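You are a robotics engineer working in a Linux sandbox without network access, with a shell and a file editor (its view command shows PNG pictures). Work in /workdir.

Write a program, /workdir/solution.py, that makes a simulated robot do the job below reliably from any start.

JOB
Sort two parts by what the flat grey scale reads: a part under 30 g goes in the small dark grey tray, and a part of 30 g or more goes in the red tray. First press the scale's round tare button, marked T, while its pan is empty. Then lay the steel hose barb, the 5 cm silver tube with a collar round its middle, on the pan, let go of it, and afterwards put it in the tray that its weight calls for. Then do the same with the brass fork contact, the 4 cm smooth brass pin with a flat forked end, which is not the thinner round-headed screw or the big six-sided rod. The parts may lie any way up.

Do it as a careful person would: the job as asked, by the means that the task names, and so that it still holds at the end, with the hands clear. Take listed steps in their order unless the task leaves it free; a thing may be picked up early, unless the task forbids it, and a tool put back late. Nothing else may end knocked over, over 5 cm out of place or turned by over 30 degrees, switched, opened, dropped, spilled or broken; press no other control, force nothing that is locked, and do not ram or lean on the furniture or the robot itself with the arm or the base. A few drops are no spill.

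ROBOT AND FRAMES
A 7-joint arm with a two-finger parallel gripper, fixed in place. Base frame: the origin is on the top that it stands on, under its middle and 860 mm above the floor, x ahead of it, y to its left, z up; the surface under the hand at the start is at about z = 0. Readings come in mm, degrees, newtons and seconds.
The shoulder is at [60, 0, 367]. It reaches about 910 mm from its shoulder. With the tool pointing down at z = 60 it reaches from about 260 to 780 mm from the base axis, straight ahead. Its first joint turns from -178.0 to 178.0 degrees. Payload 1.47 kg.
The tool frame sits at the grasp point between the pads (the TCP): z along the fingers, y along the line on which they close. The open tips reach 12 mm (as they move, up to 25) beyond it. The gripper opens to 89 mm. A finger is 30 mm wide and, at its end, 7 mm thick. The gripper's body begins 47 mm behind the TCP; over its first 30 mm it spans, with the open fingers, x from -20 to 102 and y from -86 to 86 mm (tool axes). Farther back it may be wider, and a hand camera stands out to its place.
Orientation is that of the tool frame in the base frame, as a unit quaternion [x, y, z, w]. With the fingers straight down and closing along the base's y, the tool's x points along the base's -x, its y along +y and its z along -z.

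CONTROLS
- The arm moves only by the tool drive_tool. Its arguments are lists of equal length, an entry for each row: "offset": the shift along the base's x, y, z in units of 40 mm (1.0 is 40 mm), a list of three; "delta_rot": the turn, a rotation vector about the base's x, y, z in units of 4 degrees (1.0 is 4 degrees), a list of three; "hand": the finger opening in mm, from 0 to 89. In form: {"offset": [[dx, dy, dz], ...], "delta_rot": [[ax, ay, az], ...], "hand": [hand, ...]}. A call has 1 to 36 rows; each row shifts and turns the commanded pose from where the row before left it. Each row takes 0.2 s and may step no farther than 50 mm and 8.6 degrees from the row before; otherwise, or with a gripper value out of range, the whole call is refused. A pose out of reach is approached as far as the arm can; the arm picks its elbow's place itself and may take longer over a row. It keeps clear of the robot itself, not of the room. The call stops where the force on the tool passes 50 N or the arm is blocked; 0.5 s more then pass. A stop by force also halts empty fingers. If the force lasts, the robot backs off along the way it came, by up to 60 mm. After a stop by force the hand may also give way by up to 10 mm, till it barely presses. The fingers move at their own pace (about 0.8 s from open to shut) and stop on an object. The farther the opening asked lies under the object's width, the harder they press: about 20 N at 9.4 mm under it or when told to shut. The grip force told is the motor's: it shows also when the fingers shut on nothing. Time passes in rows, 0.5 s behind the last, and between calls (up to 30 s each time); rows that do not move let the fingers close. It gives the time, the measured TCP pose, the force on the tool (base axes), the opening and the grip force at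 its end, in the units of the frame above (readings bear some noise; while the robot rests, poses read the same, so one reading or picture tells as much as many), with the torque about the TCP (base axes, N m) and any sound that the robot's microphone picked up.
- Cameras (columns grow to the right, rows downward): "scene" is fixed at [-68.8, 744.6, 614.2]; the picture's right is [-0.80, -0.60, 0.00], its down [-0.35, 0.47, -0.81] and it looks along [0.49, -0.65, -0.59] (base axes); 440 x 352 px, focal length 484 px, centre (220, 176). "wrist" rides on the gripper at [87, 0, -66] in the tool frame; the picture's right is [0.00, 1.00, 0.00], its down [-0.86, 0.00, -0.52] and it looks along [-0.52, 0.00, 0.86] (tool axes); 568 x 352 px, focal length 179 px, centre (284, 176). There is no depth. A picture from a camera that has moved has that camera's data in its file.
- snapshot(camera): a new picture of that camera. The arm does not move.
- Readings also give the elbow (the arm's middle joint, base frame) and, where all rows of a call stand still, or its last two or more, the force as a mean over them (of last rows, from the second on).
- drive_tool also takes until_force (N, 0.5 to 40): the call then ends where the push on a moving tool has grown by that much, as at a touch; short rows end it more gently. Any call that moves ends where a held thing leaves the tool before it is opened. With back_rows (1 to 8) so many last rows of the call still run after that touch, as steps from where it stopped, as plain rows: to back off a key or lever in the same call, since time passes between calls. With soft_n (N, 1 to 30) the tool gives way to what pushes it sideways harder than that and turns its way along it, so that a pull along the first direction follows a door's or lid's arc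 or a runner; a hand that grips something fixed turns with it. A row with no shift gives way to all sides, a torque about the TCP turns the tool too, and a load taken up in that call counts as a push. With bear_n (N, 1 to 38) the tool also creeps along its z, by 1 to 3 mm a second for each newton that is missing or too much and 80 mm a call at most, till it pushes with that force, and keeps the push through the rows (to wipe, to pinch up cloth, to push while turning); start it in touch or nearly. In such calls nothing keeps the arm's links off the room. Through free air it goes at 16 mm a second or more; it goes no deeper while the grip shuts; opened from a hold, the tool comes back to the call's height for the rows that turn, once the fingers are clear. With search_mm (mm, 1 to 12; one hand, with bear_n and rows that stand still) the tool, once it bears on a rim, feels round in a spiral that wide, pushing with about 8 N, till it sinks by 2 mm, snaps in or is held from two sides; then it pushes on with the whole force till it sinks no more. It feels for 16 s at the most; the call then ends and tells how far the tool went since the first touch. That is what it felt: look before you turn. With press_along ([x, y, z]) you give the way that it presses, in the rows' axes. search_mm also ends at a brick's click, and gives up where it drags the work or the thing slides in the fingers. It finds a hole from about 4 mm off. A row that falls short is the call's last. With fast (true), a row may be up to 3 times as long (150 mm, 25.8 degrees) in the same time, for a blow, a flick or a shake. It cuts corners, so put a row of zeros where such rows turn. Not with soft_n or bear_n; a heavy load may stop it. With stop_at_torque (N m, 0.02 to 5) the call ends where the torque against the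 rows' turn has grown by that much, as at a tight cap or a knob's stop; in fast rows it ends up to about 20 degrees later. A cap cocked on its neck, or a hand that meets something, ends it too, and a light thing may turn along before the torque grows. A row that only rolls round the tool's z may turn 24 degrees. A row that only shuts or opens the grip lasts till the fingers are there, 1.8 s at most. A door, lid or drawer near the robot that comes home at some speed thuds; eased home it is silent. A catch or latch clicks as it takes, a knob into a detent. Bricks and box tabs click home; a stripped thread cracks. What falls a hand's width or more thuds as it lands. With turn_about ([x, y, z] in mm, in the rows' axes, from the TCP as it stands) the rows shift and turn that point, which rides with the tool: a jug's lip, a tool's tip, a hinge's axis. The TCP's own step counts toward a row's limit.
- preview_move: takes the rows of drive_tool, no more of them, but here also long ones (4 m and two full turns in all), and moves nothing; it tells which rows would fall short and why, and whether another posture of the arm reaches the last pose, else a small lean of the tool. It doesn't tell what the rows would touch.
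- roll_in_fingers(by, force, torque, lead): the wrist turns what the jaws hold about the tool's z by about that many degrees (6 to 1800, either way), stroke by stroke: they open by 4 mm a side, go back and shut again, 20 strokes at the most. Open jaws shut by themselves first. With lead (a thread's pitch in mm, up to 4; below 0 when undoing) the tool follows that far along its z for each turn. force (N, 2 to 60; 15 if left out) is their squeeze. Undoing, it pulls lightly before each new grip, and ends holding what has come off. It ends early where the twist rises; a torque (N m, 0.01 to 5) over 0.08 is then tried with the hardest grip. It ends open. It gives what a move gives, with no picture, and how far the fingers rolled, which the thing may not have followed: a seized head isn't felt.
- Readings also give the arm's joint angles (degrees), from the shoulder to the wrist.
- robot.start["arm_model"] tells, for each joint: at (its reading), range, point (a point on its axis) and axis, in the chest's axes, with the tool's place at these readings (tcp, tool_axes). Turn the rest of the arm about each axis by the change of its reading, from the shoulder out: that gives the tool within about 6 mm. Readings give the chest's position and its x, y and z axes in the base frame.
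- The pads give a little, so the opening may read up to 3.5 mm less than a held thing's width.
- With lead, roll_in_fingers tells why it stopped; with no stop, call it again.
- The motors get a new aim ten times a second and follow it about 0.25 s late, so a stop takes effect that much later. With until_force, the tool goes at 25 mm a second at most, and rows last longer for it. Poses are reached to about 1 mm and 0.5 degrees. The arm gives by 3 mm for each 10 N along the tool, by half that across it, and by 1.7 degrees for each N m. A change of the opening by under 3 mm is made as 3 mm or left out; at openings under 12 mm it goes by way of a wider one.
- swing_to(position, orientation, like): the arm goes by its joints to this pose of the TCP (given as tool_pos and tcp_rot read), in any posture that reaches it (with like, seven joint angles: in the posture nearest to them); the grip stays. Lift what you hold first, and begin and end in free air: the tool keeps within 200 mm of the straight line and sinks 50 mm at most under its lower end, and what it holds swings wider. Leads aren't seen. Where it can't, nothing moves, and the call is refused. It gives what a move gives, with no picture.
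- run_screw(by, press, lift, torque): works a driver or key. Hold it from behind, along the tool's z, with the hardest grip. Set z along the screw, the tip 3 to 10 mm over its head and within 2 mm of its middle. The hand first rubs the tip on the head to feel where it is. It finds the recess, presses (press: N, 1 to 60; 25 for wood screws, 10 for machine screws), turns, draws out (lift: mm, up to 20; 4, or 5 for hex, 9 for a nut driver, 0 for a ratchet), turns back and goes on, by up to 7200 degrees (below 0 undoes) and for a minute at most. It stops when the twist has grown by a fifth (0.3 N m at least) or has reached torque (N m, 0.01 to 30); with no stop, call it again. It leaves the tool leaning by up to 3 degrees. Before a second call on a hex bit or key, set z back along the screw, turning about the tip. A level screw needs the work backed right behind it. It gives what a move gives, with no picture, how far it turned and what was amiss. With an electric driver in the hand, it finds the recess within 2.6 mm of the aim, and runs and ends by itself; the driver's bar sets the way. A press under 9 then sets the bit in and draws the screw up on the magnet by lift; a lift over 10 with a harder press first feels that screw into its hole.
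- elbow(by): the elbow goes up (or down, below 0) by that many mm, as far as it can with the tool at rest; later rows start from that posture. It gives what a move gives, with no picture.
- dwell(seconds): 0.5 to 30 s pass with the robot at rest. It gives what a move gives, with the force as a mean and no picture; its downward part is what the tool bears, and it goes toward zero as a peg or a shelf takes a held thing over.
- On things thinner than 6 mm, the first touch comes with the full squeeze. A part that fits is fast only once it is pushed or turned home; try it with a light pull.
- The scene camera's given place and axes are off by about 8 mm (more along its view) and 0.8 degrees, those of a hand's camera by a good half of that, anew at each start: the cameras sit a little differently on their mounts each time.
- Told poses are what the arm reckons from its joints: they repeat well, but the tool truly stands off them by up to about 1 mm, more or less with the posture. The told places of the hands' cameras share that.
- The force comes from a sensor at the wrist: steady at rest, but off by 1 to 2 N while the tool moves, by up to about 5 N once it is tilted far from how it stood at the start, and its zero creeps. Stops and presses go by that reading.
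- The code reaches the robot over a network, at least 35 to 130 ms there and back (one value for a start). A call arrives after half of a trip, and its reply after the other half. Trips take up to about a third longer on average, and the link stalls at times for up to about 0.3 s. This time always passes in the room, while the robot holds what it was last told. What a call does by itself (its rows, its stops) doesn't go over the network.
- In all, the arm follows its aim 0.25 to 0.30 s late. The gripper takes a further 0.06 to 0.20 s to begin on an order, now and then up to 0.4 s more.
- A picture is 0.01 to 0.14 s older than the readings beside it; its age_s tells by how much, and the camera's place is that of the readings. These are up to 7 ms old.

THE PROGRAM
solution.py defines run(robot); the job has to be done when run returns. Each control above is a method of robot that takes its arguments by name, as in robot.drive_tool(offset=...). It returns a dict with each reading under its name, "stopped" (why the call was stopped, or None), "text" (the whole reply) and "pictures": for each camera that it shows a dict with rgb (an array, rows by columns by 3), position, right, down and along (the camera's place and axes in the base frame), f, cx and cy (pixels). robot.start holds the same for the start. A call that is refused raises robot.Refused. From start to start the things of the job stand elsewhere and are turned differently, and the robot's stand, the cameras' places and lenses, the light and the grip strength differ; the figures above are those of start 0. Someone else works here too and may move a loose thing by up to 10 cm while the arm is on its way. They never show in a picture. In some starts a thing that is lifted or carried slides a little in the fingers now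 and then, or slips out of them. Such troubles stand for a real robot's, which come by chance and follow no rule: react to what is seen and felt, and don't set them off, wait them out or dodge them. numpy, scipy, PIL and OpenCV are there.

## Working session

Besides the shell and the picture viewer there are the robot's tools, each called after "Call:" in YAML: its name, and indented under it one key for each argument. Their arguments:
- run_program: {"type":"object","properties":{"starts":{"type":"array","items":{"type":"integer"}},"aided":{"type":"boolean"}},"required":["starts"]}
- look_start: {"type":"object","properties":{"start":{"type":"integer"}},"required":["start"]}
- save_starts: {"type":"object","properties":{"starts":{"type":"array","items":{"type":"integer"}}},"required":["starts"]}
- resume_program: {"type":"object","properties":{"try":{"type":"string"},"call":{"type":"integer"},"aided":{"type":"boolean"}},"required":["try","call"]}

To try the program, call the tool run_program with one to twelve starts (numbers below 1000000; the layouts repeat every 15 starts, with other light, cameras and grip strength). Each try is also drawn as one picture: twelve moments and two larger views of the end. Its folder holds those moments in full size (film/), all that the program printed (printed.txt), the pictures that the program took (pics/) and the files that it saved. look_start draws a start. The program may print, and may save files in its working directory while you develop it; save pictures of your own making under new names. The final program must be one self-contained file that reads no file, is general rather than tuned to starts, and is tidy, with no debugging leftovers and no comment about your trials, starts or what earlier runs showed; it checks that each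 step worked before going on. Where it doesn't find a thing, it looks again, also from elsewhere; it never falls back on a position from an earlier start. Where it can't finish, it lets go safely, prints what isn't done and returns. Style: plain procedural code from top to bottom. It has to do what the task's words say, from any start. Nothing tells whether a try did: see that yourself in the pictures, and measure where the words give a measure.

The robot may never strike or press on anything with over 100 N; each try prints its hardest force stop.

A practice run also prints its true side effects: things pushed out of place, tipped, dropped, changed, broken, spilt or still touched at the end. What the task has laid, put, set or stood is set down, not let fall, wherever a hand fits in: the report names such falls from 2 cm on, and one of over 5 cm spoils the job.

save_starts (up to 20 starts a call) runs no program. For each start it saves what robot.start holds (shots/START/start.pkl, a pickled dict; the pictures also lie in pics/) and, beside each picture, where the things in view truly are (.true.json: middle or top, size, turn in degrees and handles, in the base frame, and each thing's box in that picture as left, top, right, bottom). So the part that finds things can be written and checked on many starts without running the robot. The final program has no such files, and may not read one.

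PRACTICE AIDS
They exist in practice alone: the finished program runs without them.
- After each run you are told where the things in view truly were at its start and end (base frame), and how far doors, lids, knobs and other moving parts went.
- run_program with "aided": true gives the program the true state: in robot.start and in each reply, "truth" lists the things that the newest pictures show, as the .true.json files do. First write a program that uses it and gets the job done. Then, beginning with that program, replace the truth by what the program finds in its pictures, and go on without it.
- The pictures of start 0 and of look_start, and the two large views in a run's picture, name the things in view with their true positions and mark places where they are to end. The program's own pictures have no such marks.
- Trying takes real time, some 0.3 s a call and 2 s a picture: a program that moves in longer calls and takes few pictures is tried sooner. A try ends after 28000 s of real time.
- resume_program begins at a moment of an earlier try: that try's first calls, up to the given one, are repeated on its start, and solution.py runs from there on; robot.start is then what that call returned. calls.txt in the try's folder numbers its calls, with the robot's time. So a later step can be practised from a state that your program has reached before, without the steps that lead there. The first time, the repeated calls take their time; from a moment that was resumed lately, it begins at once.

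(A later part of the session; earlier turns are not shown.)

View /workdir/runs/018_start62/film.png

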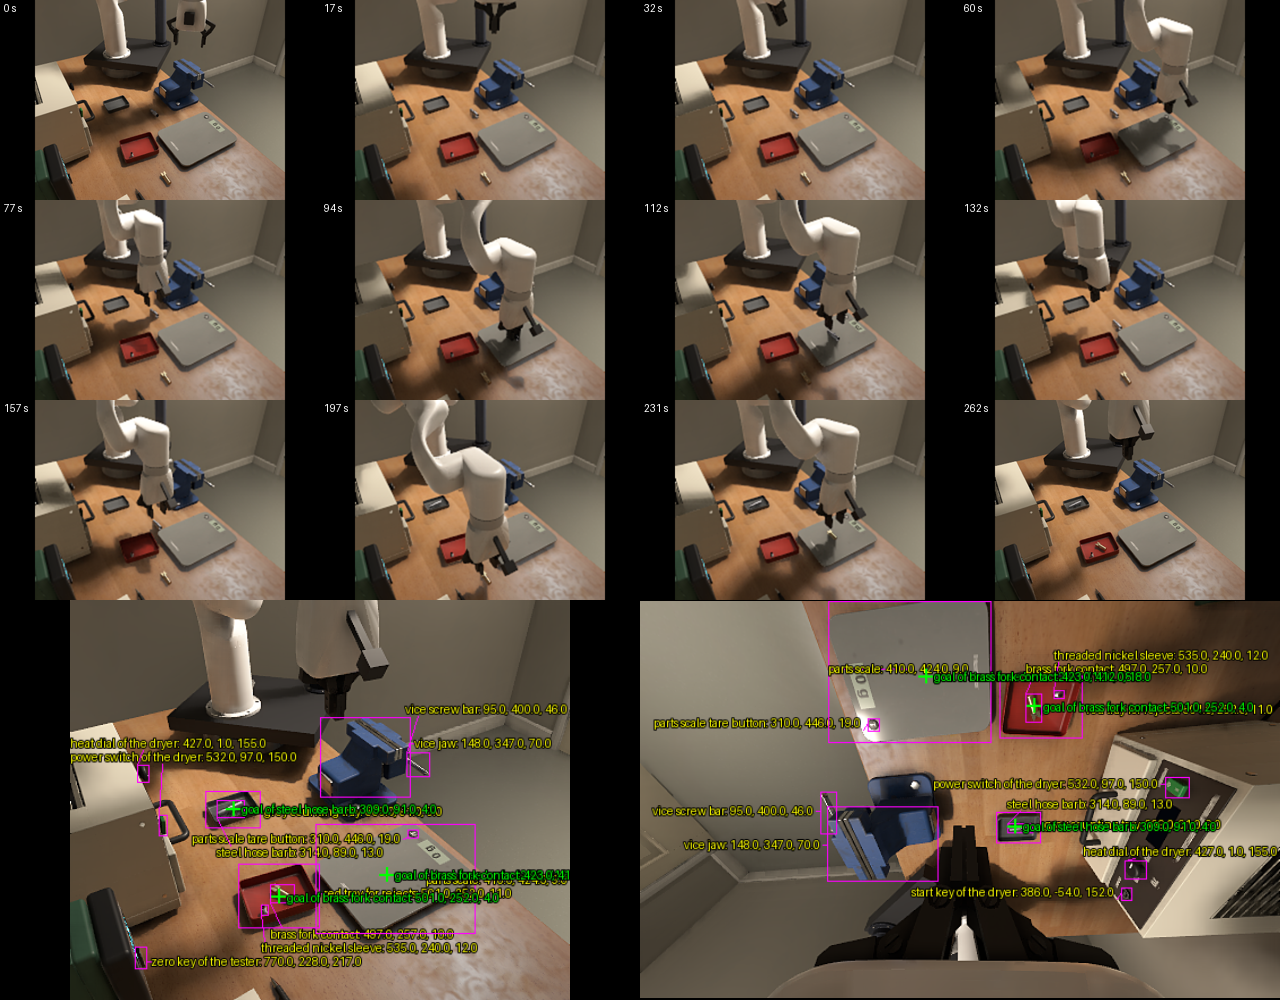

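Call:
run_program:
  starts: [64,65,66,67,68,69,70,71,72,73,74,75]

```text
start 64: the program ran to its end; ended at 222 s after 163 calls; force stops 0; side effects: none; picture: runs/019_start64/film.png
truly, at the start (base frame, mm): parts scale tare button middle [310.0, 446.0, 19.0], slid to -0.0 (shut 0.0, open 2.0); steel hose barb middle [322.0, 251.0, 9.0], turned -135.0 degrees; parts scale pan top [423.0, 412.0, 18.0], turned -135.0 degrees; count tray top [383.0, 84.0, 4.0], turned -172.0 degrees; brass fork contact middle [587.0, 361.0, 6.0], turned -135.0 degrees; reject tray top [622.0, 191.0, 4.0], turned -116.0 degrees; power switch of the dryer middle [532.0, 97.0, 150.0], turned to 9.0 degrees (shut 9.0, open -9.0); heat dial of the dryer middle [427.0, 1.0, 155.0], turned to -90.0 degrees (shut -90.0, open 90.0); red tray for rejects middle [622.0, 191.0, 11.0], turned -116.0 degrees; threaded nickel sleeve middle [627.0, 155.0, 12.0], turned -96.0 degrees; zero key of the tester middle [770.0, 228.0, 217.0], slid to -0.0 (shut 0.0, open 2.0); drawer of the parts dryer middle [479.0, -6.0, 59.0], slid to 0.0 (shut 0.0, open 160.0); grey counting tray middle [383.0, 84.0, 9.0], turned -172.0 degrees; parts dryer middle [540.0, -66.0, 103.0], turned -135.0 degrees; ram of the tester middle [810.0, 195.0, 238.0], slid to -0.0 (shut 0.0, open 76.0); parts scale middle [410.0, 424.0, 9.0], turned -135.0 degrees
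truly, at the end (base frame, mm): parts scale tare button middle [310.0, 446.0, 19.0], slid to -0.0 (shut 0.0, open 2.0); steel hose barb middle [379.0, 84.0, 13.0], turned -54.0 degrees; parts scale pan top [423.0, 412.0, 18.0], turned -135.0 degrees; count tray top [383.0, 84.0, 4.0], turned -172.0 degrees; brass fork contact middle [628.0, 196.0, 10.0], turned 121.0 degrees; reject tray top [622.0, 191.0, 4.0], turned -116.0 degrees; power switch of the dryer middle [532.0, 97.0, 150.0], turned to 9.0 degrees (shut 9.0, open -9.0); parts scale middle [410.0, 424.0, 9.0], turned -135.0 degrees; heat dial of the dryer middle [427.0, 1.0, 155.0], turned to -90.0 degrees (shut -90.0, open 90.0); vice jaw middle [148.0, 347.0, 70.0], slid to 0.0 (shut 0.0, open 80.0); grey counting tray middle [383.0, 84.0, 9.0], turned -172.0 degrees; start key of the dryer middle [386.0, -54.0, 152.0], slid to -0.0 (shut 0.0, open 2.0); red tray for rejects middle [622.0, 191.0, 11.0], turned -116.0 degrees; threaded nickel sleeve middle [627.0, 155.0, 12.0], turned -96.0 degrees; drawer of the parts dryer middle [479.0, -6.0, 59.0], slid to 0.0 (shut 0.0, open 160.0); pen middle [684.0, 342.0, 5.0], turned -131.0 degrees
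truly, parts that move: parts scale tare button slides from 0 (shut) to 2 (open) mm: -0 at the start, -0 to 1.4 on the way, -0 at the end; power switch of the dryer turns from 9 (shut) to -9 (open) degrees: 9 at the start, 9 to 9 on the way, 9 at the end; heat dial of the dryer turns from -90 (shut) to 90 (open) degrees: -90 at the start, -90 to -90 on the way, -90 at the end; zero key of the tester slides from 0 (shut) to 2 (open) mm: -0 at the start, -0 to -0 on the way, -0 at the end; drawer of the parts dryer slides from 0 (shut) to 160 (open) mm: 0 at the start, 0 to 0 on the way, 0 at the end; ram of the tester slides from 0 (shut) to 76 (open) mm: -0 at the start, -0 to -0 on the way, -0 at the end; start key of the dryer slides from 0 (shut) to 2 (open) mm: -0 at the start, -0 to -0 on the way, -0 at the end; vice jaw slides from 0 (shut) to 80 (open) mm: 0 at the start, 0 to 0 on the way, 0 at the end
The hose barb weighs 25 g.
The hose barb lies in the grey tray.
The fork contact weighs 36 g.
The fork contact lies in the red tray.
time 222.1 pictures 36

start 65: the program ran to its end; ended at 264 s after 178 calls; force stops 0; side effects: none; picture: runs/019_start65/film.png
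truly, at the start (base frame, mm): parts scale tare button middle [310.0, 446.0, 19.0], slid to -0.0 (shut 0.0, open 2.0); steel hose barb middle [322.0, 251.0, 9.0], turned -135.0 degrees; parts scale pan top [423.0, 412.0, 18.0], turned -135.0 degrees; count tray top [436.0, 128.0, 4.0], turned -159.0 degrees; brass fork contact middle [587.0, 361.0, 6.0], turned -135.0 degrees; reject tray top [597.0, 204.0, 4.0], turned -103.0 degrees; heat dial of the dryer middle [427.0, 1.0, 155.0], turned to -90.0 degrees (shut -90.0, open 90.0); power switch of the dryer middle [532.0, 97.0, 150.0], turned to 9.0 degrees (shut 9.0, open -9.0); start key of the dryer middle [386.0, -54.0, 152.0], slid to -0.0 (shut 0.0, open 2.0); parts dryer middle [540.0, -66.0, 103.0], turned -135.0 degrees; drawer of the parts dryer middle [479.0, -6.0, 59.0], slid to 0.0 (shut 0.0, open 160.0); threaded brass nipple middle [591.0, -154.0, 411.0], turned -139.0 degrees; grey counting tray middle [436.0, 128.0, 9.0], turned -159.0 degrees; bottom third small parts cabinet drawer middle [619.0, -178.0, 419.0], slid to 0.0 (shut 0.0, open 125.0); bottom left small parts cabinet drawer middle [756.0, -41.0, 419.0], slid to 0.0 (shut 0.0, open 125.0); bottom right small parts cabinet drawer middle [550.0, -247.0, 419.0], slid to 0.0 (shut 0.0, open 125.0)
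truly, at the end (base frame, mm): parts scale tare button middle [310.0, 446.0, 19.0], slid to -0.0 (shut 0.0, open 2.0); steel hose barb middle [387.0, 123.0, 23.0], turned -73.0 degrees; parts scale pan top [423.0, 412.0, 18.0], turned -135.0 degrees; count tray top [437.0, 128.0, 4.0], turned -159.0 degrees; brass fork contact middle [587.0, 361.0, 6.0], turned -135.0 degrees; reject tray top [597.0, 204.0, 4.0], turned -103.0 degrees; power switch of the dryer middle [532.0, 97.0, 150.0], turned to 9.0 degrees (shut 9.0, open -9.0); parts scale middle [410.0, 424.0, 9.0], turned -135.0 degrees; heat dial of the dryer middle [427.0, 1.0, 155.0], turned to -90.0 degrees (shut -90.0, open 90.0); grey counting tray middle [437.0, 128.0, 9.0], turned -159.0 degrees; vice jaw middle [148.0, 347.0, 70.0], slid to 0.0 (shut 0.0, open 80.0); red tray for rejects middle [597.0, 204.0, 11.0], turned -103.0 degrees; threaded nickel sleeve middle [610.0, 171.0, 12.0], turned -83.0 degrees; start key of the dryer middle [386.0, -54.0, 152.0], slid to -0.0 (shut 0.0, open 2.0); drawer of the parts dryer middle [479.0, -6.0, 59.0], slid to 0.0 (shut 0.0, open 160.0); pen middle [684.0, 342.0, 5.0], turned -131.0 degrees
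truly, parts that move: parts scale tare button slides from 0 (shut) to 2 (open) mm: -0 at the start, -0 to 1.4 on the way, -0 at the end; heat dial of the dryer turns from -90 (shut) to 90 (open) degrees: -90 at the start, -90 to -90 on the way, -90 at the end; power switch of the dryer turns from 9 (shut) to -9 (open) degrees: 9 at the start, 9 to 9 on the way, 9 at the end; start key of the dryer slides from 0 (shut) to 2 (open) mm: -0 at the start, -0 to -0 on the way, -0 at the end; drawer of the parts dryer slides from 0 (shut) to 160 (open) mm: 0 at the start, 0 to 0 on the way, 0 at the end; bottom third small parts cabinet drawer slides from 0 (shut) to 125 (open) mm: 0 at the start, 0 to 0 on the way, 0 at the end; bottom left small parts cabinet drawer slides from 0 (shut) to 125 (open) mm: 0 at the start, 0 to 0 on the way, 0 at the end; bottom right small parts cabinet drawer slides from 0 (shut) to 125 (open) mm: 0 at the start, 0 to 0 on the way, 0 at the end
The hose barb weighs 25 g.
Trying again: the hose barb slipped out of the fingers.
Trying again: the hose barb slipped out of the fingers.
Trying again: something is in the hand's way.
Stopped: the hose barb was not found. Not done: weigh and sort the hose barb; weigh and sort the fork contact.
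time 264.3 pictures 44

start 66: the program ran to its end; ended at 248 s after 171 calls; force stops 0; side effects: none; picture: runs/019_start66/film.png
truly, at the start (base frame, mm): parts scale tare button middle [275.0, 411.0, 19.0], slid to -0.0 (shut 0.0, open 2.0); steel hose barb middle [286.0, 215.0, 9.0], turned -135.0 degrees; parts scale pan top [387.0, 376.0, 18.0], turned -135.0 degrees; count tray top [325.0, 105.0, 4.0], turned -22.0 degrees; brass fork contact middle [551.0, 325.0, 6.0], turned -135.0 degrees; reject tray top [673.0, 65.0, 4.0], turned -63.0 degrees; vice jaw middle [113.0, 311.0, 70.0], slid to 0.0 (shut 0.0, open 80.0); parts scale middle [375.0, 389.0, 9.0], turned -135.0 degrees; vice screw bar middle [60.0, 364.0, 46.0], turned to 0.0 degrees (shut 0.0, open 200.0); grey counting tray middle [325.0, 105.0, 9.0], turned -22.0 degrees
truly, at the end (base frame, mm): parts scale tare button middle [275.0, 411.0, 19.0], slid to -0.0 (shut 0.0, open 2.0); steel hose barb middle [316.0, 108.0, 13.0], turned 157.0 degrees; parts scale pan top [387.0, 376.0, 18.0], turned -135.0 degrees; count tray top [325.0, 105.0, 4.0], turned -22.0 degrees; brass fork contact middle [670.0, 69.0, 10.0], turned 132.0 degrees; reject tray top [673.0, 65.0, 4.0], turned -63.0 degrees; power switch of the dryer middle [497.0, 62.0, 150.0], turned to 9.0 degrees (shut 9.0, open -9.0); parts scale middle [375.0, 389.0, 9.0], turned -135.0 degrees; zero key of the tester middle [735.0, 193.0, 217.0], slid to -0.0 (shut 0.0, open 2.0); heat dial of the dryer middle [392.0, -34.0, 155.0], turned to -90.0 degrees (shut -90.0, open 90.0); grey counting tray middle [325.0, 105.0, 9.0], turned -22.0 degrees; ram of the tester middle [774.0, 159.0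, 238.0], slid to -0.0 (shut 0.0, open 76.0); pen middle [648.0, 306.0, 5.0], turned -131.0 degrees; drawer of the parts dryer middle [444.0, -41.0, 59.0], slid to 0.0 (shut 0.0, open 160.0); start key of the dryer middle [351.0, -89.0, 152.0], slid to -0.0 (shut 0.0, open 2.0); vice jaw middle [113.0, 311.0, 70.0], slid to 0.0 (shut 0.0, open 80.0)
truly, parts that move: parts scale tare button slides from 0 (shut) to 2 (open) mm: -0 at the start, -0 to 1.4 on the way, -0 at the end; vice jaw slides from 0 (shut) to 80 (open) mm: 0 at the start, 0 to 0 on the way, 0 at the end; vice screw bar turns from 0 (shut) to 200 (open) degrees: 0 at the start, 0 to 0 on the way, 0 at the end; power switch of the dryer turns from 9 (shut) to -9 (open) degrees: 9 at the start, 9 to 9 on the way, 9 at the end; heat dial of the dryer turns from -90 (shut) to 90 (open) degrees: -90 at the start, -90 to -90 on the way, -90 at the end; bottom second small parts cabinet drawer slides from 0 (shut) to 125 (open) mm: 0 at the start, 0 to 0 on the way, 0 at the end; bottom left small parts cabinet drawer slides from 0 (shut) to 125 (open) mm: 0 at the start, 0 to 0 on the way, 0 at the end; drawer of the parts dryer slides from 0 (shut) to 160 (open) mm: 0 at the start, 0 to 0 on the way, 0 at the end
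The hose barb weighs 24 g.
The hose barb lies in the grey tray.
The fork contact weighs 36 g.
Trying again: the red tray doesn't show where it was.
The fork contact lies in the red tray.
time 247.6 pictures 37

start 67: the program ran to its end; ended at 271 s after 188 calls; force stops 0; side effects: none; picture: runs/019_start67/film.png
truly, at the start (base frame, mm): parts scale tare button middle [275.0, 411.0, 19.0], slid to -0.0 (shut 0.0, open 2.0); steel hose barb middle [286.0, 215.0, 9.0], turned -135.0 degrees; parts scale pan top [387.0, 376.0, 18.0], turned -135.0 degrees; count tray top [334.0, 138.0, 4.0], turned 92.0 degrees; brass fork contact middle [551.0, 325.0, 6.0], turned -135.0 degrees; reject tray top [495.0, 191.0, 4.0], turned -176.0 degrees; power switch of the dryer middle [497.0, 62.0, 150.0], turned to 9.0 degrees (shut 9.0, open -9.0); heat dial of the dryer middle [392.0, -34.0, 155.0], turned to -90.0 degrees (shut -90.0, open 90.0); start key of the dryer middle [351.0, -89.0, 152.0], slid to -0.0 (shut 0.0, open 2.0); parts dryer middle [505.0, -102.0, 103.0], turned -135.0 degrees; drawer of the parts dryer middle [444.0, -41.0, 59.0], slid to 0.0 (shut 0.0, open 160.0); threaded nickel sleeve middle [466.0, 169.0, 12.0], turned -156.0 degrees; lever of the compression tester middle [784.0, 74.0, 335.0], turned to -0.0 degrees (shut 0.0, open 110.0); zero key of the tester middle [735.0, 193.0, 217.0], slid to -0.0 (shut 0.0, open 2.0); red tray for rejects middle [495.0, 191.0, 11.0], turned -176.0 degrees; grey counting tray middle [334.0, 138.0, 9.0], turned 92.0 degrees
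truly, at the end (base frame, mm): parts scale tare button middle [275.0, 411.0, 19.0], slid to -0.0 (shut 0.0, open 2.0); steel hose barb middle [336.0, 133.0, 13.0], turned -89.0 degrees; parts scale pan top [387.0, 376.0, 18.0], turned -135.0 degrees; count tray top [334.0, 138.0, 4.0], turned 92.0 degrees; brass fork contact middle [511.0, 189.0, 10.0], turned -66.0 degrees; reject tray top [495.0, 191.0, 4.0], turned -176.0 degrees; parts scale middle [375.0, 389.0, 9.0], turned -135.0 degrees; power switch of the dryer middle [497.0, 62.0, 150.0], turned to 9.0 degrees (shut 9.0, open -9.0); threaded nickel sleeve middle [466.0, 169.0, 12.0], turned -156.0 degrees; red tray for rejects middle [495.0, 191.0, 11.0], turned -176.0 degrees; grey counting tray middle [334.0, 138.0, 9.0], turned 92.0 degrees; zero key of the tester middle [735.0, 193.0, 217.0], slid to -0.0 (shut 0.0, open 2.0); vice jaw middle [113.0, 311.0, 70.0], slid to 0.0 (shut 0.0, open 80.0); heat dial of the dryer middle [392.0, -34.0, 155.0], turned to -90.0 degrees (shut -90.0, open 90.0); pen middle [647.0, 308.0, 4.0], turned -133.0 degrees; ram of the tester middle [774.0, 159.0, 238.0], slid to -0.0 (shut 0.0, open 76.0)
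truly, parts that move: parts scale tare button slides from 0 (shut) to 2 (open) mm: -0 at the start, -0 to 1.4 on the way, -0 at the end; power switch of the dryer turns from 9 (shut) to -9 (open) degrees: 9 at the start, 9 to 9 on the way, 9 at the end; heat dial of the dryer turns from -90 (shut) to 90 (open) degrees: -90 at the start, -90 to -90 on the way, -90 at the end; start key of the dryer slides from 0 (shut) to 2 (open) mm: -0 at the start, -0 to -0 on the way, -0 at the end; drawer of the parts dryer slides from 0 (shut) to 160 (open) mm: 0 at the start, 0 to 0 on the way, 0 at the end; lever of the compression tester turns from 0 (shut) to 110 (open) degrees: -0 at the start, -0 to -0 on the way, -0 at the end; zero key of the tester slides from 0 (shut) to 2 (open) mm: -0 at the start, -0 to -0 on the way, -0 at the end; ram of the tester slides from 0 (shut) to 76 (open) mm: -0 at the start, -0 to -0 on the way, -0 at the end
The hose barb weighs 25 g.
The hose barb lies in the grey tray.
Trying again: the fingers did not close on the fork contact.
The fork contact weighs 36 g.
The fork contact lies in the red tray.
time 271.2 pictures 42

start 68: the program ran to its end; ended at 282 s after 201 calls; force stops 0; side effects: none; picture: runs/019_start68/film.png
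truly, at the start (base frame, mm): parts scale tare button middle [346.0, 482.0, 19.0], slid to -0.0 (shut 0.0, open 2.0); steel hose barb middle [357.0, 286.0, 9.0], turned -135.0 degrees; parts scale pan top [458.0, 447.0, 18.0], turned -135.0 degrees; count tray top [454.0, 161.0, 4.0], turned 66.0 degrees; brass fork contact middle [622.0, 396.0, 6.0], turned -135.0 degrees; reject tray top [618.0, 229.0, 4.0], turned 148.0 degrees; vice jaw middle [183.0, 382.0, 70.0], slid to 0.0 (shut 0.0, open 80.0); vice screw bar middle [131.0, 435.0, 46.0], turned to 0.0 degrees (shut 0.0, open 200.0); parts scale middle [445.0, 460.0, 9.0], turned -135.0 degrees; grey counting tray middle [454.0, 161.0, 9.0], turned 66.0 degrees
truly, at the end (base frame, mm): parts scale tare button middle [346.0, 482.0, 19.0], slid to -0.0 (shut 0.0, open 2.0); steel hose barb middle [457.0, 160.0, 13.0], turned 40.0 degrees; parts scale pan top [458.0, 447.0, 18.0], turned -135.0 degrees; count tray top [454.0, 161.0, 4.0], turned 66.0 degrees; brass fork contact middle [634.0, 229.0, 10.0], turned 67.0 degrees; reject tray top [618.0, 229.0, 4.0], turned 148.0 degrees; power switch of the dryer middle [567.0, 133.0, 150.0], turned to 9.0 degrees (shut 9.0, open -9.0); heat dial of the dryer middle [462.0, 37.0, 155.0], turned to -90.0 degrees (shut -90.0, open 90.0); vice jaw middle [183.0, 382.0, 70.0], slid to 0.0 (shut 0.0, open 80.0); grey counting tray middle [454.0, 161.0, 9.0], turned 66.0 degrees; parts scale middle [445.0, 460.0, 9.0], turned -135.0 degrees; threaded nickel sleeve middle [582.0, 228.0, 12.0], turned 168.0 degrees; start key of the dryer middle [422.0, -19.0, 152.0], slid to -0.0 (shut 0.0, open 2.0); red tray for rejects middle [618.0, 229.0, 11.0], turned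 148.0 degrees; drawer of the parts dryer middle [515.0, 30.0, 59.0], slid to 0.0 (shut 0.0, open 160.0); vice screw bar middle [131.0, 435.0, 46.0], turned to 0.0 degrees (shut 0.0, open 200.0)
truly, parts that move: parts scale tare button slides from 0 (shut) to 2 (open) mm: -0 at the start, -0 to 1.4 on the way, -0 at the end; vice jaw slides from 0 (shut) to 80 (open) mm: 0 at the start, 0 to 0 on the way, 0 at the end; vice screw bar turns from 0 (shut) to 200 (open) degrees: 0 at the start, 0 to 0 on the way, 0 at the end; power switch of the dryer turns from 9 (shut) to -9 (open) degrees: 9 at the start, 9 to 9 on the way, 9 at the end; heat dial of the dryer turns from -90 (shut) to 90 (open) degrees: -90 at the start, -90 to -90 on the way, -90 at the end; start key of the dryer slides from 0 (shut) to 2 (open) mm: -0 at the start, -0 to -0 on the way, -0 at the end; drawer of the parts dryer slides from 0 (shut) to 160 (open) mm: 0 at the start, 0 to 0 on the way, 0 at the end; zero key of the tester slides from 0 (shut) to 2 (open) mm: -0 at the start, -0 to -0 on the way, -0 at the end
The hose barb weighs 25 g.
Trying again: the hose barb slipped out of the fingers.
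The hose barb lies in the grey tray.
Trying again: the fork contact doesn't show where it was.
The fork contact weighs 36 g.
The fork contact lies in the red tray.
time 282.3 pictures 45

start 69: the program ran to its end; ended at 250 s after 178 calls; force stops 0; side effects: none; picture: runs/019_start69/film.png
truly, at the start (base frame, mm): parts scale tare button middle [275.0, 411.0, 19.0], slid to -0.0 (shut 0.0, open 2.0); steel hose barb middle [286.0, 215.0, 9.0], turned -135.0 degrees; parts scale pan top [387.0, 376.0, 18.0], turned -135.0 degrees; count tray top [329.0, 40.0, 4.0], turned 42.0 degrees; brass fork contact middle [551.0, 325.0, 6.0], turned -135.0 degrees; reject tray top [523.0, 180.0, 4.0], turned 33.0 degrees; parts scale middle [375.0, 389.0, 9.0], turned -135.0 degrees; power switch of the dryer middle [497.0, 62.0, 150.0], turned to 9.0 degrees (shut 9.0, open -9.0); vice jaw middle [113.0, 311.0, 70.0], slid to 0.0 (shut 0.0, open 80.0); red tray for rejects middle [523.0, 180.0, 11.0], turned 33.0 degrees; heat dial of the dryer middle [392.0, -34.0, 155.0], turned to -90.0 degrees (shut -90.0, open 90.0); grey counting tray middle [329.0, 40.0, 9.0], turned 42.0 degrees; vice screw bar middle [60.0, 364.0, 46.0], turned to 0.0 degrees (shut 0.0, open 200.0); zero key of the tester middle [735.0, 193.0, 217.0], slid to -0.0 (shut 0.0, open 2.0); pen middle [648.0, 306.0, 5.0], turned -131.0 degrees; drawer of the parts dryer middle [444.0, -41.0, 59.0], slid to 0.0 (shut 0.0, open 160.0)
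truly, at the end (base frame, mm): parts scale tare button middle [275.0, 411.0, 19.0], slid to -0.0 (shut 0.0, open 2.0); steel hose barb middle [328.0, 41.0, 13.0], turned -50.0 degrees; parts scale pan top [387.0, 376.0, 18.0], turned -135.0 degrees; count tray top [329.0, 41.0, 4.0], turned 42.0 degrees; brass fork contact middle [516.0, 175.0, 11.0], turned 123.0 degrees; reject tray top [523.0, 180.0, 4.0], turned 33.0 degrees; power switch of the dryer middle [497.0, 62.0, 150.0], turned to 9.0 degrees (shut 9.0, open -9.0); parts scale middle [375.0, 389.0, 9.0], turned -135.0 degrees; threaded nickel sleeve middle [538.0, 213.0, 12.0], turned 53.0 degrees; red tray for rejects middle [523.0, 180.0, 11.0], turned 33.0 degrees; zero key of the tester middle [735.0, 193.0, 217.0], slid to -0.0 (shut 0.0, open 2.0); heat dial of the dryer middle [392.0, -34.0, 155.0], turned to -90.0 degrees (shut -90.0, open 90.0); vice jaw middle [113.0, 311.0, 70.0], slid to 0.0 (shut 0.0, open 80.0); pen middle [648.0, 306.0, 5.0], turned -131.0 degrees; grey counting tray middle [329.0, 41.0, 9.0], turned 42.0 degrees; ram of the tester middle [774.0, 159.0, 238.0], slid to -0.0 (shut 0.0, open 76.0)
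truly, parts that move: parts scale tare button slides from 0 (shut) to 2 (open) mm: -0 at the start, -0 to 1.5 on the way, -0 at the end; power switch of the dryer turns from 9 (shut) to -9 (open) degrees: 9 at the start, 9 to 9 on the way, 9 at the end; vice jaw slides from 0 (shut) to 80 (open) mm: 0 at the start, 0 to 0 on the way, 0 at the end; heat dial of the dryer turns from -90 (shut) to 90 (open) degrees: -90 at the start, -90 to -90 on the way, -90 at the end; vice screw bar turns from 0 (shut) to 200 (open) degrees: 0 at the start, 0 to 0 on the way, 0 at the end; zero key of the tester slides from 0 (shut) to 2 (open) mm: -0 at the start, -0 to -0 on the way, -0 at the end; drawer of the parts dryer slides from 0 (shut) to 160 (open) mm: 0 at the start, 0 to 0 on the way, 0 at the end; lever of the compression tester turns from 0 (shut) to 110 (open) degrees: -0 at the start, -0 to -0 on the way, -0 at the end
The hose barb weighs 25 g.
The hose barb lies in the grey tray.
The fork contact weighs 36 g.
Trying again: the fork contact slipped out of the fingers.
The fork contact lies in the red tray.
time 250.0 pictures 39

start 70: the program ran to its end; ended at 246 s after 189 calls; force stops 0; side effects: none; picture: runs/019_start70/film.png
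truly, at the start (base frame, mm): parts scale tare button middle [275.0, 411.0, 19.0], slid to -0.0 (shut 0.0, open 2.0); steel hose barb middle [286.0, 215.0, 9.0], turned -135.0 degrees; parts scale pan top [387.0, 376.0, 18.0], turned -135.0 degrees; count tray top [348.0, 164.0, 4.0], turned -21.0 degrees; brass fork contact middle [551.0, 325.0, 6.0], turned -135.0 degrees; reject tray top [556.0, 168.0, 4.0], turned 104.0 degrees; power switch of the dryer middle [497.0, 62.0, 150.0], turned to 9.0 degrees (shut 9.0, open -9.0); heat dial of the dryer middle [392.0, -34.0, 155.0], turned to -90.0 degrees (shut -90.0, open 90.0); start key of the dryer middle [351.0, -89.0, 152.0], slid to -0.0 (shut 0.0, open 2.0); parts dryer middle [505.0, -102.0, 103.0], turned -135.0 degrees; drawer of the parts dryer middle [444.0, -41.0, 59.0], slid to 0.0 (shut 0.0, open 160.0); zero key of the tester middle [735.0, 193.0, 217.0], slid to -0.0 (shut 0.0, open 2.0); lever of the compression tester middle [784.0, 74.0, 335.0], turned to -0.0 degrees (shut 0.0, open 110.0); red tray for rejects middle [556.0, 168.0, 11.0], turned 104.0 degrees; ram of the tester middle [774.0, 159.0, 238.0], slid to -0.0 (shut 0.0, open 76.0); grey counting tray middle [348.0, 164.0, 9.0], turned -21.0 degrees
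truly, at the end (base frame, mm): parts scale tare button middle [275.0, 411.0, 19.0], slid to -0.0 (shut 0.0, open 2.0); steel hose barb middle [347.0, 165.0, 13.0], turned 159.0 degrees; parts scale pan top [387.0, 376.0, 18.0], turned -135.0 degrees; count tray top [348.0, 164.0, 4.0], turned -21.0 degrees; brass fork contact middle [557.0, 162.0, 10.0], turned -134.0 degrees; reject tray top [556.0, 169.0, 4.0], turned 104.0 degrees; power switch of the dryer middle [497.0, 62.0, 150.0], turned to 9.0 degrees (shut 9.0, open -9.0); parts scale middle [375.0, 389.0, 9.0], turned -135.0 degrees; grey counting tray middle [348.0, 164.0, 9.0], turned -21.0 degrees; threaded nickel sleeve middle [529.0, 193.0, 12.0], turned 124.0 degrees; red tray for rejects middle [556.0, 169.0, 11.0], turned 104.0 degrees; heat dial of the dryer middle [392.0, -34.0, 155.0], turned to -90.0 degrees (shut -90.0, open 90.0); vice jaw middle [113.0, 311.0, 70.0], slid to 0.0 (shut 0.0, open 80.0); pen middle [648.0, 306.0, 5.0], turned -131.0 degrees; start key of the dryer middle [351.0, -89.0, 152.0], slid to -0.0 (shut 0.0, open 2.0); drawer of the parts dryer middle [444.0, -41.0, 59.0], slid to 0.0 (shut 0.0, open 160.0)
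truly, parts that move: parts scale tare button slides from 0 (shut) to 2 (open) mm: -0 at the start, -0 to 1.4 on the way, -0 at the end; power switch of the dryer turns from 9 (shut) to -9 (open) degrees: 9 at the start, 9 to 9 on the way, 9 at the end; heat dial of the dryer turns from -90 (shut) to 90 (open) degrees: -90 at the start, -90 to -90 on the way, -90 at the end; start key of the dryer slides from 0 (shut) to 2 (open) mm: -0 at the start, -0 to -0 on the way, -0 at the end; drawer of the parts dryer slides from 0 (shut) to 160 (open) mm: 0 at the start, 0 to 0 on the way, 0 at the end; zero key of the tester slides from 0 (shut) to 2 (open) mm: -0 at the start, -0 to -0 on the way, -0 at the end; lever of the compression tester turns from 0 (shut) to 110 (open) degrees: -0 at the start, -0 to -0 on the way, -0 at the end; ram of the tester slides from 0 (shut) to 76 (open) mm: -0 at the start, -0 to -0 on the way, -0 at the end
Trying again: the hose barb doesn't show where it was.
The hose barb weighs 25 g.
Trying again: the grey tray doesn't show where it was.
The hose barb lies in the grey tray.
The fork contact weighs 36 g.
The fork contact lies in the red tray.
time 245.5 pictures 43

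start 71: the program ran to its end; ended at 243 s after 164 calls; force stops 0; side effects: none; picture: runs/019_start71/film.png
truly, at the start (base frame, mm): parts scale tare button middle [310.0, 446.0, 19.0], slid to -0.0 (shut 0.0, open 2.0); steel hose barb middle [322.0, 251.0, 9.0], turned -135.0 degrees; parts scale pan top [423.0, 412.0, 18.0], turned -135.0 degrees; count tray top [468.0, 214.0, 4.0], turned -45.0 degrees; brass fork contact middle [587.0, 361.0, 6.0], turned -135.0 degrees; reject tray top [610.0, 183.0, 4.0], turned -136.0 degrees; heat dial of the dryer middle [427.0, 1.0, 155.0], turned to -90.0 degrees (shut -90.0, open 90.0); start key of the dryer middle [386.0, -54.0, 152.0], slid to -0.0 (shut 0.0, open 2.0); power switch of the dryer middle [532.0, 97.0, 150.0], turned to 9.0 degrees (shut 9.0, open -9.0); parts dryer middle [540.0, -66.0, 103.0], turned -135.0 degrees; drawer of the parts dryer middle [479.0, -6.0, 59.0], slid to 0.0 (shut 0.0, open 160.0); grey counting tray middle [468.0, 214.0, 9.0], turned -45.0 degrees; red tray for rejects middle [610.0, 183.0, 11.0], turned -136.0 degrees; ram of the tester middle [810.0, 194.0, 238.0], slid to -0.0 (shut 0.0, open 76.0); parts dryer plug middle [840.0, -62.0, 170.0], turned -135.0 degrees; parts dryer cord middle [794.0, -56.0, 39.0]
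truly, at the end (base frame, mm): parts scale tare button middle [310.0, 446.0, 19.0], slid to -0.0 (shut 0.0, open 2.0); steel hose barb middle [472.0, 211.0, 13.0], turned -46.0 degrees; parts scale pan top [423.0, 412.0, 18.0], turned -135.0 degrees; count tray top [468.0, 214.0, 4.0], turned -45.0 degrees; brass fork contact middle [617.0, 185.0, 10.0], turned -117.0 degrees; reject tray top [610.0, 183.0, 4.0], turned -136.0 degrees; power switch of the dryer middle [532.0, 97.0, 150.0], turned to 9.0 degrees (shut 9.0, open -9.0); grey counting tray middle [468.0, 214.0, 9.0], turned -45.0 degrees; parts scale middle [410.0, 424.0, 9.0], turned -135.0 degrees; heat dial of the dryer middle [427.0, 1.0, 155.0], turned to -90.0 degrees (shut -90.0, open 90.0); vice jaw middle [148.0, 347.0, 70.0], slid to 0.0 (shut 0.0, open 80.0); red tray for rejects middle [610.0, 183.0, 11.0], turned -136.0 degrees; start key of the dryer middle [386.0, -54.0, 152.0], slid to -0.0 (shut 0.0, open 2.0); threaded nickel sleeve middle [603.0, 148.0, 12.0], turned -116.0 degrees; drawer of the parts dryer middle [479.0, -6.0, 59.0], slid to 0.0 (shut 0.0, open 160.0); pen middle [684.0, 342.0, 5.0], turned -131.0 degrees
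truly, parts that move: parts scale tare button slides from 0 (shut) to 2 (open) mm: -0 at the start, -0 to 1.4 on the way, -0 at the end; heat dial of the dryer turns from -90 (shut) to 90 (open) degrees: -90 at the start, -90 to -90 on the way, -90 at the end; start key of the dryer slides from 0 (shut) to 2 (open) mm: -0 at the start, -0 to -0 on the way, -0 at the end; power switch of the dryer turns from 9 (shut) to -9 (open) degrees: 9 at the start, 9 to 9 on the way, 9 at the end; drawer of the parts dryer slides from 0 (shut) to 160 (open) mm: 0 at the start, 0 to 0 on the way, 0 at the end; ram of the tester slides from 0 (shut) to 76 (open) mm: -0 at the start, -0 to -0 on the way, -0 at the end; vice jaw slides from 0 (shut) to 80 (open) mm: 0 at the start, 0 to 0 on the way, 0 at the end; vice screw bar turns from 0 (shut) to 200 (open) degrees: 0 at the start, 0 to 0 on the way, 0 at the end
The hose barb weighs 25 g.
The hose barb lies in the grey tray.
The fork contact weighs 36 g.
The fork contact lies in the red tray.
time 242.5 pictures 36

start 72: the program ran to its end; ended at 254 s after 184 calls; force stops 0; side effects: none; picture: runs/019_start72/film.png
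truly, at the start (base frame, mm): parts scale tare button middle [275.0, 411.0, 19.0], slid to -0.0 (shut 0.0, open 2.0); steel hose barb middle [286.0, 215.0, 9.0], turned -135.0 degrees; parts scale pan top [387.0, 376.0, 18.0], turned -135.0 degrees; count tray top [298.0, 35.0, 4.0], turned -150.0 degrees; brass fork contact middle [552.0, 325.0, 6.0], turned -135.0 degrees; reject tray top [497.0, 248.0, 4.0], turned -130.0 degrees; vice jaw middle [113.0, 311.0, 70.0], slid to 0.0 (shut 0.0, open 80.0); vice screw bar middle [60.0, 364.0, 46.0], turned to 0.0 degrees (shut 0.0, open 200.0); parts scale middle [375.0, 389.0, 9.0], turned -135.0 degrees; grey counting tray middle [298.0, 35.0, 9.0], turned -150.0 degrees
truly, at the end (base frame, mm): parts scale tare button middle [275.0, 411.0, 19.0], slid to -0.0 (shut 0.0, open 2.0); steel hose barb middle [292.0, 32.0, 13.0], turned 118.0 degrees; parts scale pan top [387.0, 376.0, 18.0], turned -135.0 degrees; count tray top [298.0, 35.0, 4.0], turned -150.0 degrees; brass fork contact middle [504.0, 254.0, 10.0], turned -127.0 degrees; reject tray top [497.0, 248.0, 4.0], turned -129.0 degrees; parts scale middle [375.0, 389.0, 9.0], turned -135.0 degrees; power switch of the dryer middle [497.0, 62.0, 150.0], turned to 9.0 degrees (shut 9.0, open -9.0); red tray for rejects middle [497.0, 248.0, 11.0], turned -129.0 degrees; threaded nickel sleeve middle [494.0, 212.0, 12.0], turned -109.0 degrees; vice jaw middle [113.0, 311.0, 70.0], slid to 0.0 (shut 0.0, open 80.0); zero key of the tester middle [735.0, 193.0, 217.0], slid to -0.0 (shut 0.0, open 2.0); heat dial of the dryer middle [392.0, -34.0, 155.0], turned to -90.0 degrees (shut -90.0, open 90.0); pen middle [648.0, 306.0, 5.0], turned -131.0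 degrees; vice screw bar middle [60.0, 364.0, 46.0], turned to 0.0 degrees (shut 0.0, open 200.0); grey counting tray middle [298.0, 35.0, 9.0], turned -150.0 degrees
truly, parts that move: parts scale tare button slides from 0 (shut) to 2 (open) mm: -0 at the start, -0 to 1.4 on the way, -0 at the end; vice jaw slides from 0 (shut) to 80 (open) mm: 0 at the start, 0 to 0 on the way, 0 at the end; vice screw bar turns from 0 (shut) to 200 (open) degrees: 0 at the start, 0 to 0 on the way, 0 at the end; power switch of the dryer turns from 9 (shut) to -9 (open) degrees: 9 at the start, 9 to 9 on the way, 9 at the end; heat dial of the dryer turns from -90 (shut) to 90 (open) degrees: -90 at the start, -90 to -90 on the way, -90 at the end; zero key of the tester slides from 0 (shut) to 2 (open) mm: -0 at the start, -0 to -0 on the way, -0 at the end; ram of the tester slides from 0 (shut) to 76 (open) mm: -0 at the start, -0 to -0 on the way, -0 at the end; start key of the dryer slides from 0 (shut) to 2 (open) mm: -0 at the start, -0 to -0 on the way, -0 at the end
Trying again: the fingers did not close on the hose barb.
The hose barb weighs 24 g.
The hose barb lies in the grey tray.
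The fork contact weighs 36 g.
The fork contact lies in the red tray.
time 254.1 pictures 41

start 73: the program ran to its end; ended at 246 s after 179 calls; force stops 0; side effects: none; picture: runs/019_start73/film.png
truly, at the start (base frame, mm): parts scale tare button middle [310.0, 446.0, 19.0], slid to -0.0 (shut 0.0, open 2.0); steel hose barb middle [322.0, 251.0, 9.0], turned -135.0 degrees; parts scale pan top [423.0, 412.0, 18.0], turned -135.0 degrees; count tray top [391.0, 145.0, 4.0], turned -89.0 degrees; brass fork contact middle [587.0, 361.0, 6.0], turned -135.0 degrees; reject tray top [503.0, 230.0, 4.0], turned 119.0 degrees; power switch of the dryer middle [532.0, 97.0, 150.0], turned to 9.0 degrees (shut 9.0, open -9.0); threaded nickel sleeve middle [471.0, 246.0, 12.0], turned 139.0 degrees; red tray for rejects middle [503.0, 230.0, 11.0], turned 119.0 degrees; parts scale middle [410.0, 424.0, 9.0], turned -135.0 degrees; grey counting tray middle [391.0, 145.0, 9.0], turned -89.0 degrees; heat dial of the dryer middle [427.0, 1.0, 155.0], turned to -90.0 degrees (shut -90.0, open 90.0); zero key of the tester middle [770.0, 228.0, 217.0], slid to -0.0 (shut 0.0, open 2.0); vice jaw middle [148.0, 347.0, 70.0], slid to 0.0 (shut 0.0, open 80.0); pen middle [684.0, 342.0, 5.0], turned -131.0 degrees; start key of the dryer middle [386.0, -54.0, 152.0], slid to -0.0 (shut 0.0, open 2.0)
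truly, at the end (base frame, mm): parts scale tare button middle [310.0, 446.0, 19.0], slid to -0.0 (shut 0.0, open 2.0); steel hose barb middle [392.0, 141.0, 13.0], turned -88.0 degrees; parts scale pan top [423.0, 412.0, 18.0], turned -135.0 degrees; count tray top [391.0, 145.0, 4.0], turned -89.0 degrees; brass fork contact middle [509.0, 221.0, 10.0], turned -132.0 degrees; reject tray top [503.0, 230.0, 4.0], turned 119.0 degrees; power switch of the dryer middle [532.0, 97.0, 150.0], turned to 9.0 degrees (shut 9.0, open -9.0); parts scale middle [410.0, 424.0, 9.0], turned -135.0 degrees; threaded nickel sleeve middle [471.0, 246.0, 12.0], turned 139.0 degrees; red tray for rejects middle [503.0, 230.0, 11.0], turned 119.0 degrees; vice jaw middle [148.0, 347.0, 70.0], slid to 0.0 (shut 0.0, open 80.0); grey counting tray middle [391.0, 145.0, 9.0], turned -89.0 degrees; heat dial of the dryer middle [427.0, 1.0, 155.0], turned to -90.0 degrees (shut -90.0, open 90.0); vice screw bar middle [95.0, 400.0, 46.0], turned to 0.0 degrees (shut 0.0, open 200.0); start key of the dryer middle [386.0, -54.0, 152.0], slid to -0.0 (shut 0.0, open 2.0); drawer of the parts dryer middle [479.0, -6.0, 59.0], slid to 0.0 (shut 0.0, open 160.0)
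truly, parts that move: parts scale tare button slides from 0 (shut) to 2 (open) mm: -0 at the start, -0 to 1.4 on the way, -0 at the end; power switch of the dryer turns from 9 (shut) to -9 (open) degrees: 9 at the start, 9 to 9 on the way, 9 at the end; heat dial of the dryer turns from -90 (shut) to 90 (open) degrees: -90 at the start, -90 to -90 on the way, -90 at the end; zero key of the tester slides from 0 (shut) to 2 (open) mm: -0 at the start, -0 to -0 on the way, -0 at the end; vice jaw slides from 0 (shut) to 80 (open) mm: 0 at the start, 0 to 0 on the way, 0 at the end; start key of the dryer slides from 0 (shut) to 2 (open) mm: -0 at the start, -0 to -0 on the way, -0 at the end; ram of the tester slides from 0 (shut) to 76 (open) mm: -0 at the start, -0 to -0 on the way, -0 at the end; drawer of the parts dryer slides from 0 (shut) to 160 (open) mm: 0 at the start, 0 to 0 on the way, 0 at the end
The hose barb weighs 25 g.
The hose barb lies in the grey tray.
Trying again: the fork contact slipped out of the fingers.
The fork contact weighs 36 g.
The fork contact lies in the red tray.
time 246.1 pictures 39

start 74: the program ran to its end; ended at 295 s after 188 calls; force stops 0; side effects: none; picture: runs/019_start74/film.png
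truly, at the start (base frame, mm): parts scale tare button middle [310.0, 517.0, 19.0], slid to -0.0 (shut 0.0, open 2.0); steel hose barb middle [322.0, 321.0, 9.0], turned -135.0 degrees; parts scale pan top [423.0, 482.0, 18.0], turned -135.0 degrees; count tray top [434.0, 198.0, 4.0], turned 56.0 degrees; brass fork contact middle [587.0, 431.0, 6.0], turned -135.0 degrees; reject tray top [545.0, 320.0, 4.0], turned 77.0 degrees; vice jaw middle [148.0, 418.0, 70.0], slid to 0.0 (shut 0.0, open 80.0); vice screw bar middle [95.0, 470.0, 46.0], turned to 0.0 degrees (shut 0.0, open 200.0); parts scale middle [410.0, 495.0, 9.0], turned -135.0 degrees; heat dial of the dryer middle [427.0, 72.0, 155.0], turned to -90.0 degrees (shut -90.0, open 90.0); grey counting tray middle [434.0, 198.0, 9.0], turned 56.0 degrees; power switch of the dryer middle [532.0, 168.0, 150.0], turned to 9.0 degrees (shut 9.0, open -9.0); start key of the dryer middle [386.0, 17.0, 152.0], slid to -0.0 (shut 0.0, open 2.0); red tray for rejects middle [545.0, 320.0, 11.0], turned 77.0 degrees
truly, at the end (base frame, mm): parts scale tare button middle [310.0, 517.0, 19.0], slid to -0.0 (shut 0.0, open 2.0); steel hose barb middle [441.0, 205.0, 13.0], turned -65.0 degrees; parts scale pan top [423.0, 482.0, 18.0], turned -135.0 degrees; count tray top [434.0, 198.0, 4.0], turned 56.0 degrees; brass fork contact middle [565.0, 340.0, 10.0], turned 167.0 degrees; reject tray top [547.0, 320.0, 4.0], turned 77.0 degrees; power switch of the dryer middle [532.0, 168.0, 150.0], turned to 9.0 degrees (shut 9.0, open -9.0); heat dial of the dryer middle [427.0, 72.0, 155.0], turned to -90.0 degrees (shut -90.0, open 90.0); vice jaw middle [148.0, 418.0, 70.0], slid to 0.0 (shut 0.0, open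 80.0); parts scale middle [410.0, 495.0, 9.0], turned -135.0 degrees; threaded nickel sleeve middle [533.0, 354.0, 12.0], turned 97.0 degrees; grey counting tray middle [434.0, 198.0, 9.0], turned 56.0 degrees; red tray for rejects middle [547.0, 320.0, 11.0], turned 77.0 degrees; start key of the dryer middle [386.0, 17.0, 152.0], slid to -0.0 (shut 0.0, open 2.0); drawer of the parts dryer middle [479.0, 65.0, 59.0], slid to 0.0 (shut 0.0, open 160.0); vice screw bar middle [95.0, 470.0, 46.0], turned to 0.0 degrees (shut 0.0, open 200.0)
truly, parts that move: parts scale tare button slides from 0 (shut) to 2 (open) mm: -0 at the start, -0 to 1.4 on the way, -0 at the end; vice jaw slides from 0 (shut) to 80 (open) mm: 0 at the start, 0 to 0 on the way, 0 at the end; vice screw bar turns from 0 (shut) to 200 (open) degrees: 0 at the start, 0 to 0 on the way, 0 at the end; heat dial of the dryer turns from -90 (shut) to 90 (open) degrees: -90 at the start, -90 to -90 on the way, -90 at the end; power switch of the dryer turns from 9 (shut) to -9 (open) degrees: 9 at the start, 9 to 9 on the way, 9 at the end; start key of the dryer slides from 0 (shut) to 2 (open) mm: -0 at the start, -0 to -0 on the way, -0 at the end; drawer of the parts dryer slides from 0 (shut) to 160 (open) mm: 0 at the start, 0 to 0 on the way, 0 at the end; lever of the compression tester turns from 0 (shut) to 110 (open) degrees: -0 at the start, -0 to -0 on the way, -0 at the end
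The hose barb weighs 25 g.
The hose barb lies in the grey tray.
Trying again: the fork contact slipped out of the fingers.
The fork contact weighs 36 g.
Trying again: the red tray doesn't show where it was.
The fork contact lies in the red tray.
time 295.1 pictures 40

start 75: the program ran to its end; ended at 237 s after 170 calls; force stops 0; side effects: none; picture: runs/019_start75/film.png
truly, at the start (base frame, mm): parts scale tare button middle [310.0, 446.0, 19.0], slid to -0.0 (shut 0.0, open 2.0); steel hose barb middle [322.0, 251.0, 9.0], turned -135.0 degrees; parts scale pan top [423.0, 412.0, 18.0], turned -135.0 degrees; count tray top [384.0, 67.0, 4.0], turned -98.0 degrees; brass fork contact middle [587.0, 361.0, 6.0], turned -135.0 degrees; reject tray top [561.0, 249.0, 4.0], turned 123.0 degrees; power switch of the dryer middle [532.0, 97.0, 150.0], turned to 9.0 degrees (shut 9.0, open -9.0); heat dial of the dryer middle [427.0, 1.0, 155.0], turned to -90.0 degrees (shut -90.0, open 90.0); parts dryer middle [540.0, -66.0, 103.0], turned -135.0 degrees; start key of the dryer middle [386.0, -54.0, 152.0], slid to -0.0 (shut 0.0, open 2.0); drawer of the parts dryer middle [479.0, -6.0, 59.0], slid to 0.0 (shut 0.0, open 160.0); grey counting tray middle [384.0, 67.0, 9.0], turned -98.0 degrees; red tray for rejects middle [561.0, 249.0, 11.0], turned 123.0 degrees; threaded nickel sleeve middle [528.0, 263.0, 12.0], turned 143.0 degrees; zero key of the tester middle [770.0, 228.0, 217.0], slid to -0.0 (shut 0.0, open 2.0); ram of the tester middle [810.0, 195.0, 238.0], slid to -0.0 (shut 0.0, open 76.0)
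truly, at the end (base frame, mm): parts scale tare button middle [310.0, 446.0, 19.0], slid to -0.0 (shut 0.0, open 2.0); steel hose barb middle [385.0, 69.0, 13.0], turned 26.0 degrees; parts scale pan top [423.0, 412.0, 18.0], turned -135.0 degrees; count tray top [384.0, 67.0, 4.0], turned -98.0 degrees; brass fork contact middle [567.0, 238.0, 10.0], turned -128.0 degrees; reject tray top [561.0, 249.0, 4.0], turned 123.0 degrees; power switch of the dryer middle [532.0, 97.0, 150.0], turned to 9.0 degrees (shut 9.0, open -9.0); parts scale middle [410.0, 424.0, 9.0], turned -135.0 degrees; threaded nickel sleeve middle [528.0, 263.0, 12.0], turned 143.0 degrees; vice jaw middle [148.0, 347.0, 70.0], slid to 0.0 (shut 0.0, open 80.0); heat dial of the dryer middle [427.0, 1.0, 155.0], turned to -90.0 degrees (shut -90.0, open 90.0); red tray for rejects middle [561.0, 249.0, 11.0], turned 123.0 degrees; grey counting tray middle [384.0, 67.0, 9.0], turned -98.0 degrees; start key of the dryer middle [386.0, -54.0, 152.0], slid to -0.0 (shut 0.0, open 2.0); zero key of the tester middle [770.0, 228.0, 217.0], slid to -0.0 (shut 0.0, open 2.0); vice screw bar middle [95.0, 400.0, 46.0], turned to 0.0 degrees (shut 0.0, open 200.0)
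truly, parts that move: parts scale tare button slides from 0 (shut) to 2 (open) mm: -0 at the start, -0 to 1.4 on the way, -0 at the end; power switch of the dryer turns from 9 (shut) to -9 (open) degrees: 9 at the start, 9 to 9 on the way, 9 at the end; heat dial of the dryer turns from -90 (shut) to 90 (open) degrees: -90 at the start, -90 to -90 on the way, -90 at the end; start key of the dryer slides from 0 (shut) to 2 (open) mm: -0 at the start, -0 to -0 on the way, -0 at the end; drawer of the parts dryer slides from 0 (shut) to 160 (open) mm: 0 at the start, 0 to 0 on the way, 0 at the end; zero key of the tester slides from 0 (shut) to 2 (open) mm: -0 at the start, -0 to -0 on the way, -0 at the end; ram of the tester slides from 0 (shut) to 76 (open) mm: -0 at the start, -0 to -0 on the way, -0 at the end; vice jaw slides from 0 (shut) to 80 (open) mm: 0 at the start, 0 to 0 on the way, 0 at the end
The hose barb weighs 25 g.
The hose barb lies in the grey tray.
The fork contact weighs 36 g.
The fork contact lies in the red tray.
time 236.9 pictures 38
```

```bash
cd /workdir/my; python3 tr.py 019_start65 | tail -n +18 | cut -c1-330
```

```text
 >402,438,130,135; >402,438,110,135; #20 READ_DISPLAY 25 
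 >358,482,110,135; #21 READ_DISPLAY 25 
 PRINT The hose barb weighs 25 g.
 PLAN_GRIP hose barb 427. 414. 45. 47. open 40 w 18 cost 5 sq 
 >427,414,110,47; >427,414,100,47; #22 FIND_PART hose barb 0.72 427.2 414.7 48 scale 
 >427,414,45,47 g4 =z45.3 F-0.3; (z44.4 w18.0 F-0.1) >427,414,67,47; >381,128,68,0 STOP; PRINT Trying again: the hose barb slipped out of the fingers.
 >391,197,130,12; >344,197,130,0; #23 FIND_PART hose barb 0.50 429.4 238.9 14 bench 
 >439,202,130,105; #24 FIND_PART hose barb 0.75 423.4 237.9 7 bench 
 PLAN_GRIP hose barb 423. 238. 27. 7. open 40 w 18 cost 6 sq 
 >423,238,129,7; >423,238,82,7; #25 FIND_PART hose barb 0.49 418.4 237.9 8 bench 
 >423,238,27,7 g4 =z26.6 F-0.2; (z26.7 w18.0 F0.0) >423,238,68,7; >381,128,68,0; PRINT Trying again: the hose barb slipped out of the fingers.
 >4,2,1,2,1,2,3,-1 STOP; >4,2,1,2,7,1,3,-1 c0 g8; PRINT Trying again: something is in the hands way.
 >4,2,1,2,1,2,3,-1 c1 g8; >333,129,130,0 c27 g8; #26 FIND_PART hose barb 0.29 391.9 128.7 24 bench LEAN 
 >391,92,130,105 g8; #27 FIND_PART hose barb 0.55 393.9 122.7 -3 bench LEAN 
 >391,93,180,105 g8; >377,140,180,135 g8; #28 FIND_PART hose barb 0.55 394.9 122.7 -3 bench LEAN 
 >402,147,180,-105 g8; #29 FIND_PART hose barb 0.42 393.9 128.7 23 bench LEAN 
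 >400,146,250,-105 g8; >389,129,250,0 g8; #30 FIND_PART hose barb 0.13 384.9 118.7 128 bench 
 >386,110,251,105 g8; >386,110,160,105 g8; #31 FIND_PART hose barb 0.55 393.9 122.7 -4 bench LEAN 
 >386,110,300,105 g8; >405,293,300,36 g8; #32 #33 #34 #35 #36 #37 #38 #39 #40 #41 #42 #43 FIND_BOX scale 0.80 413.2 425. 315 
 FIND_BOX grey tray 0.79 441.6 126.7 21 
 FIND_BOX red tray 0.87 603.2 203.3 77 
 FIND_PART hose barb 0.36 673.9 281.3 52 bench 
 PRINT Stopped: the hose barb was not found. Not done: weigh and sort the hose barb; weigh and sort the fork contact.
 >405,293,304,36 g8; >405,293,300,36 g8;
```

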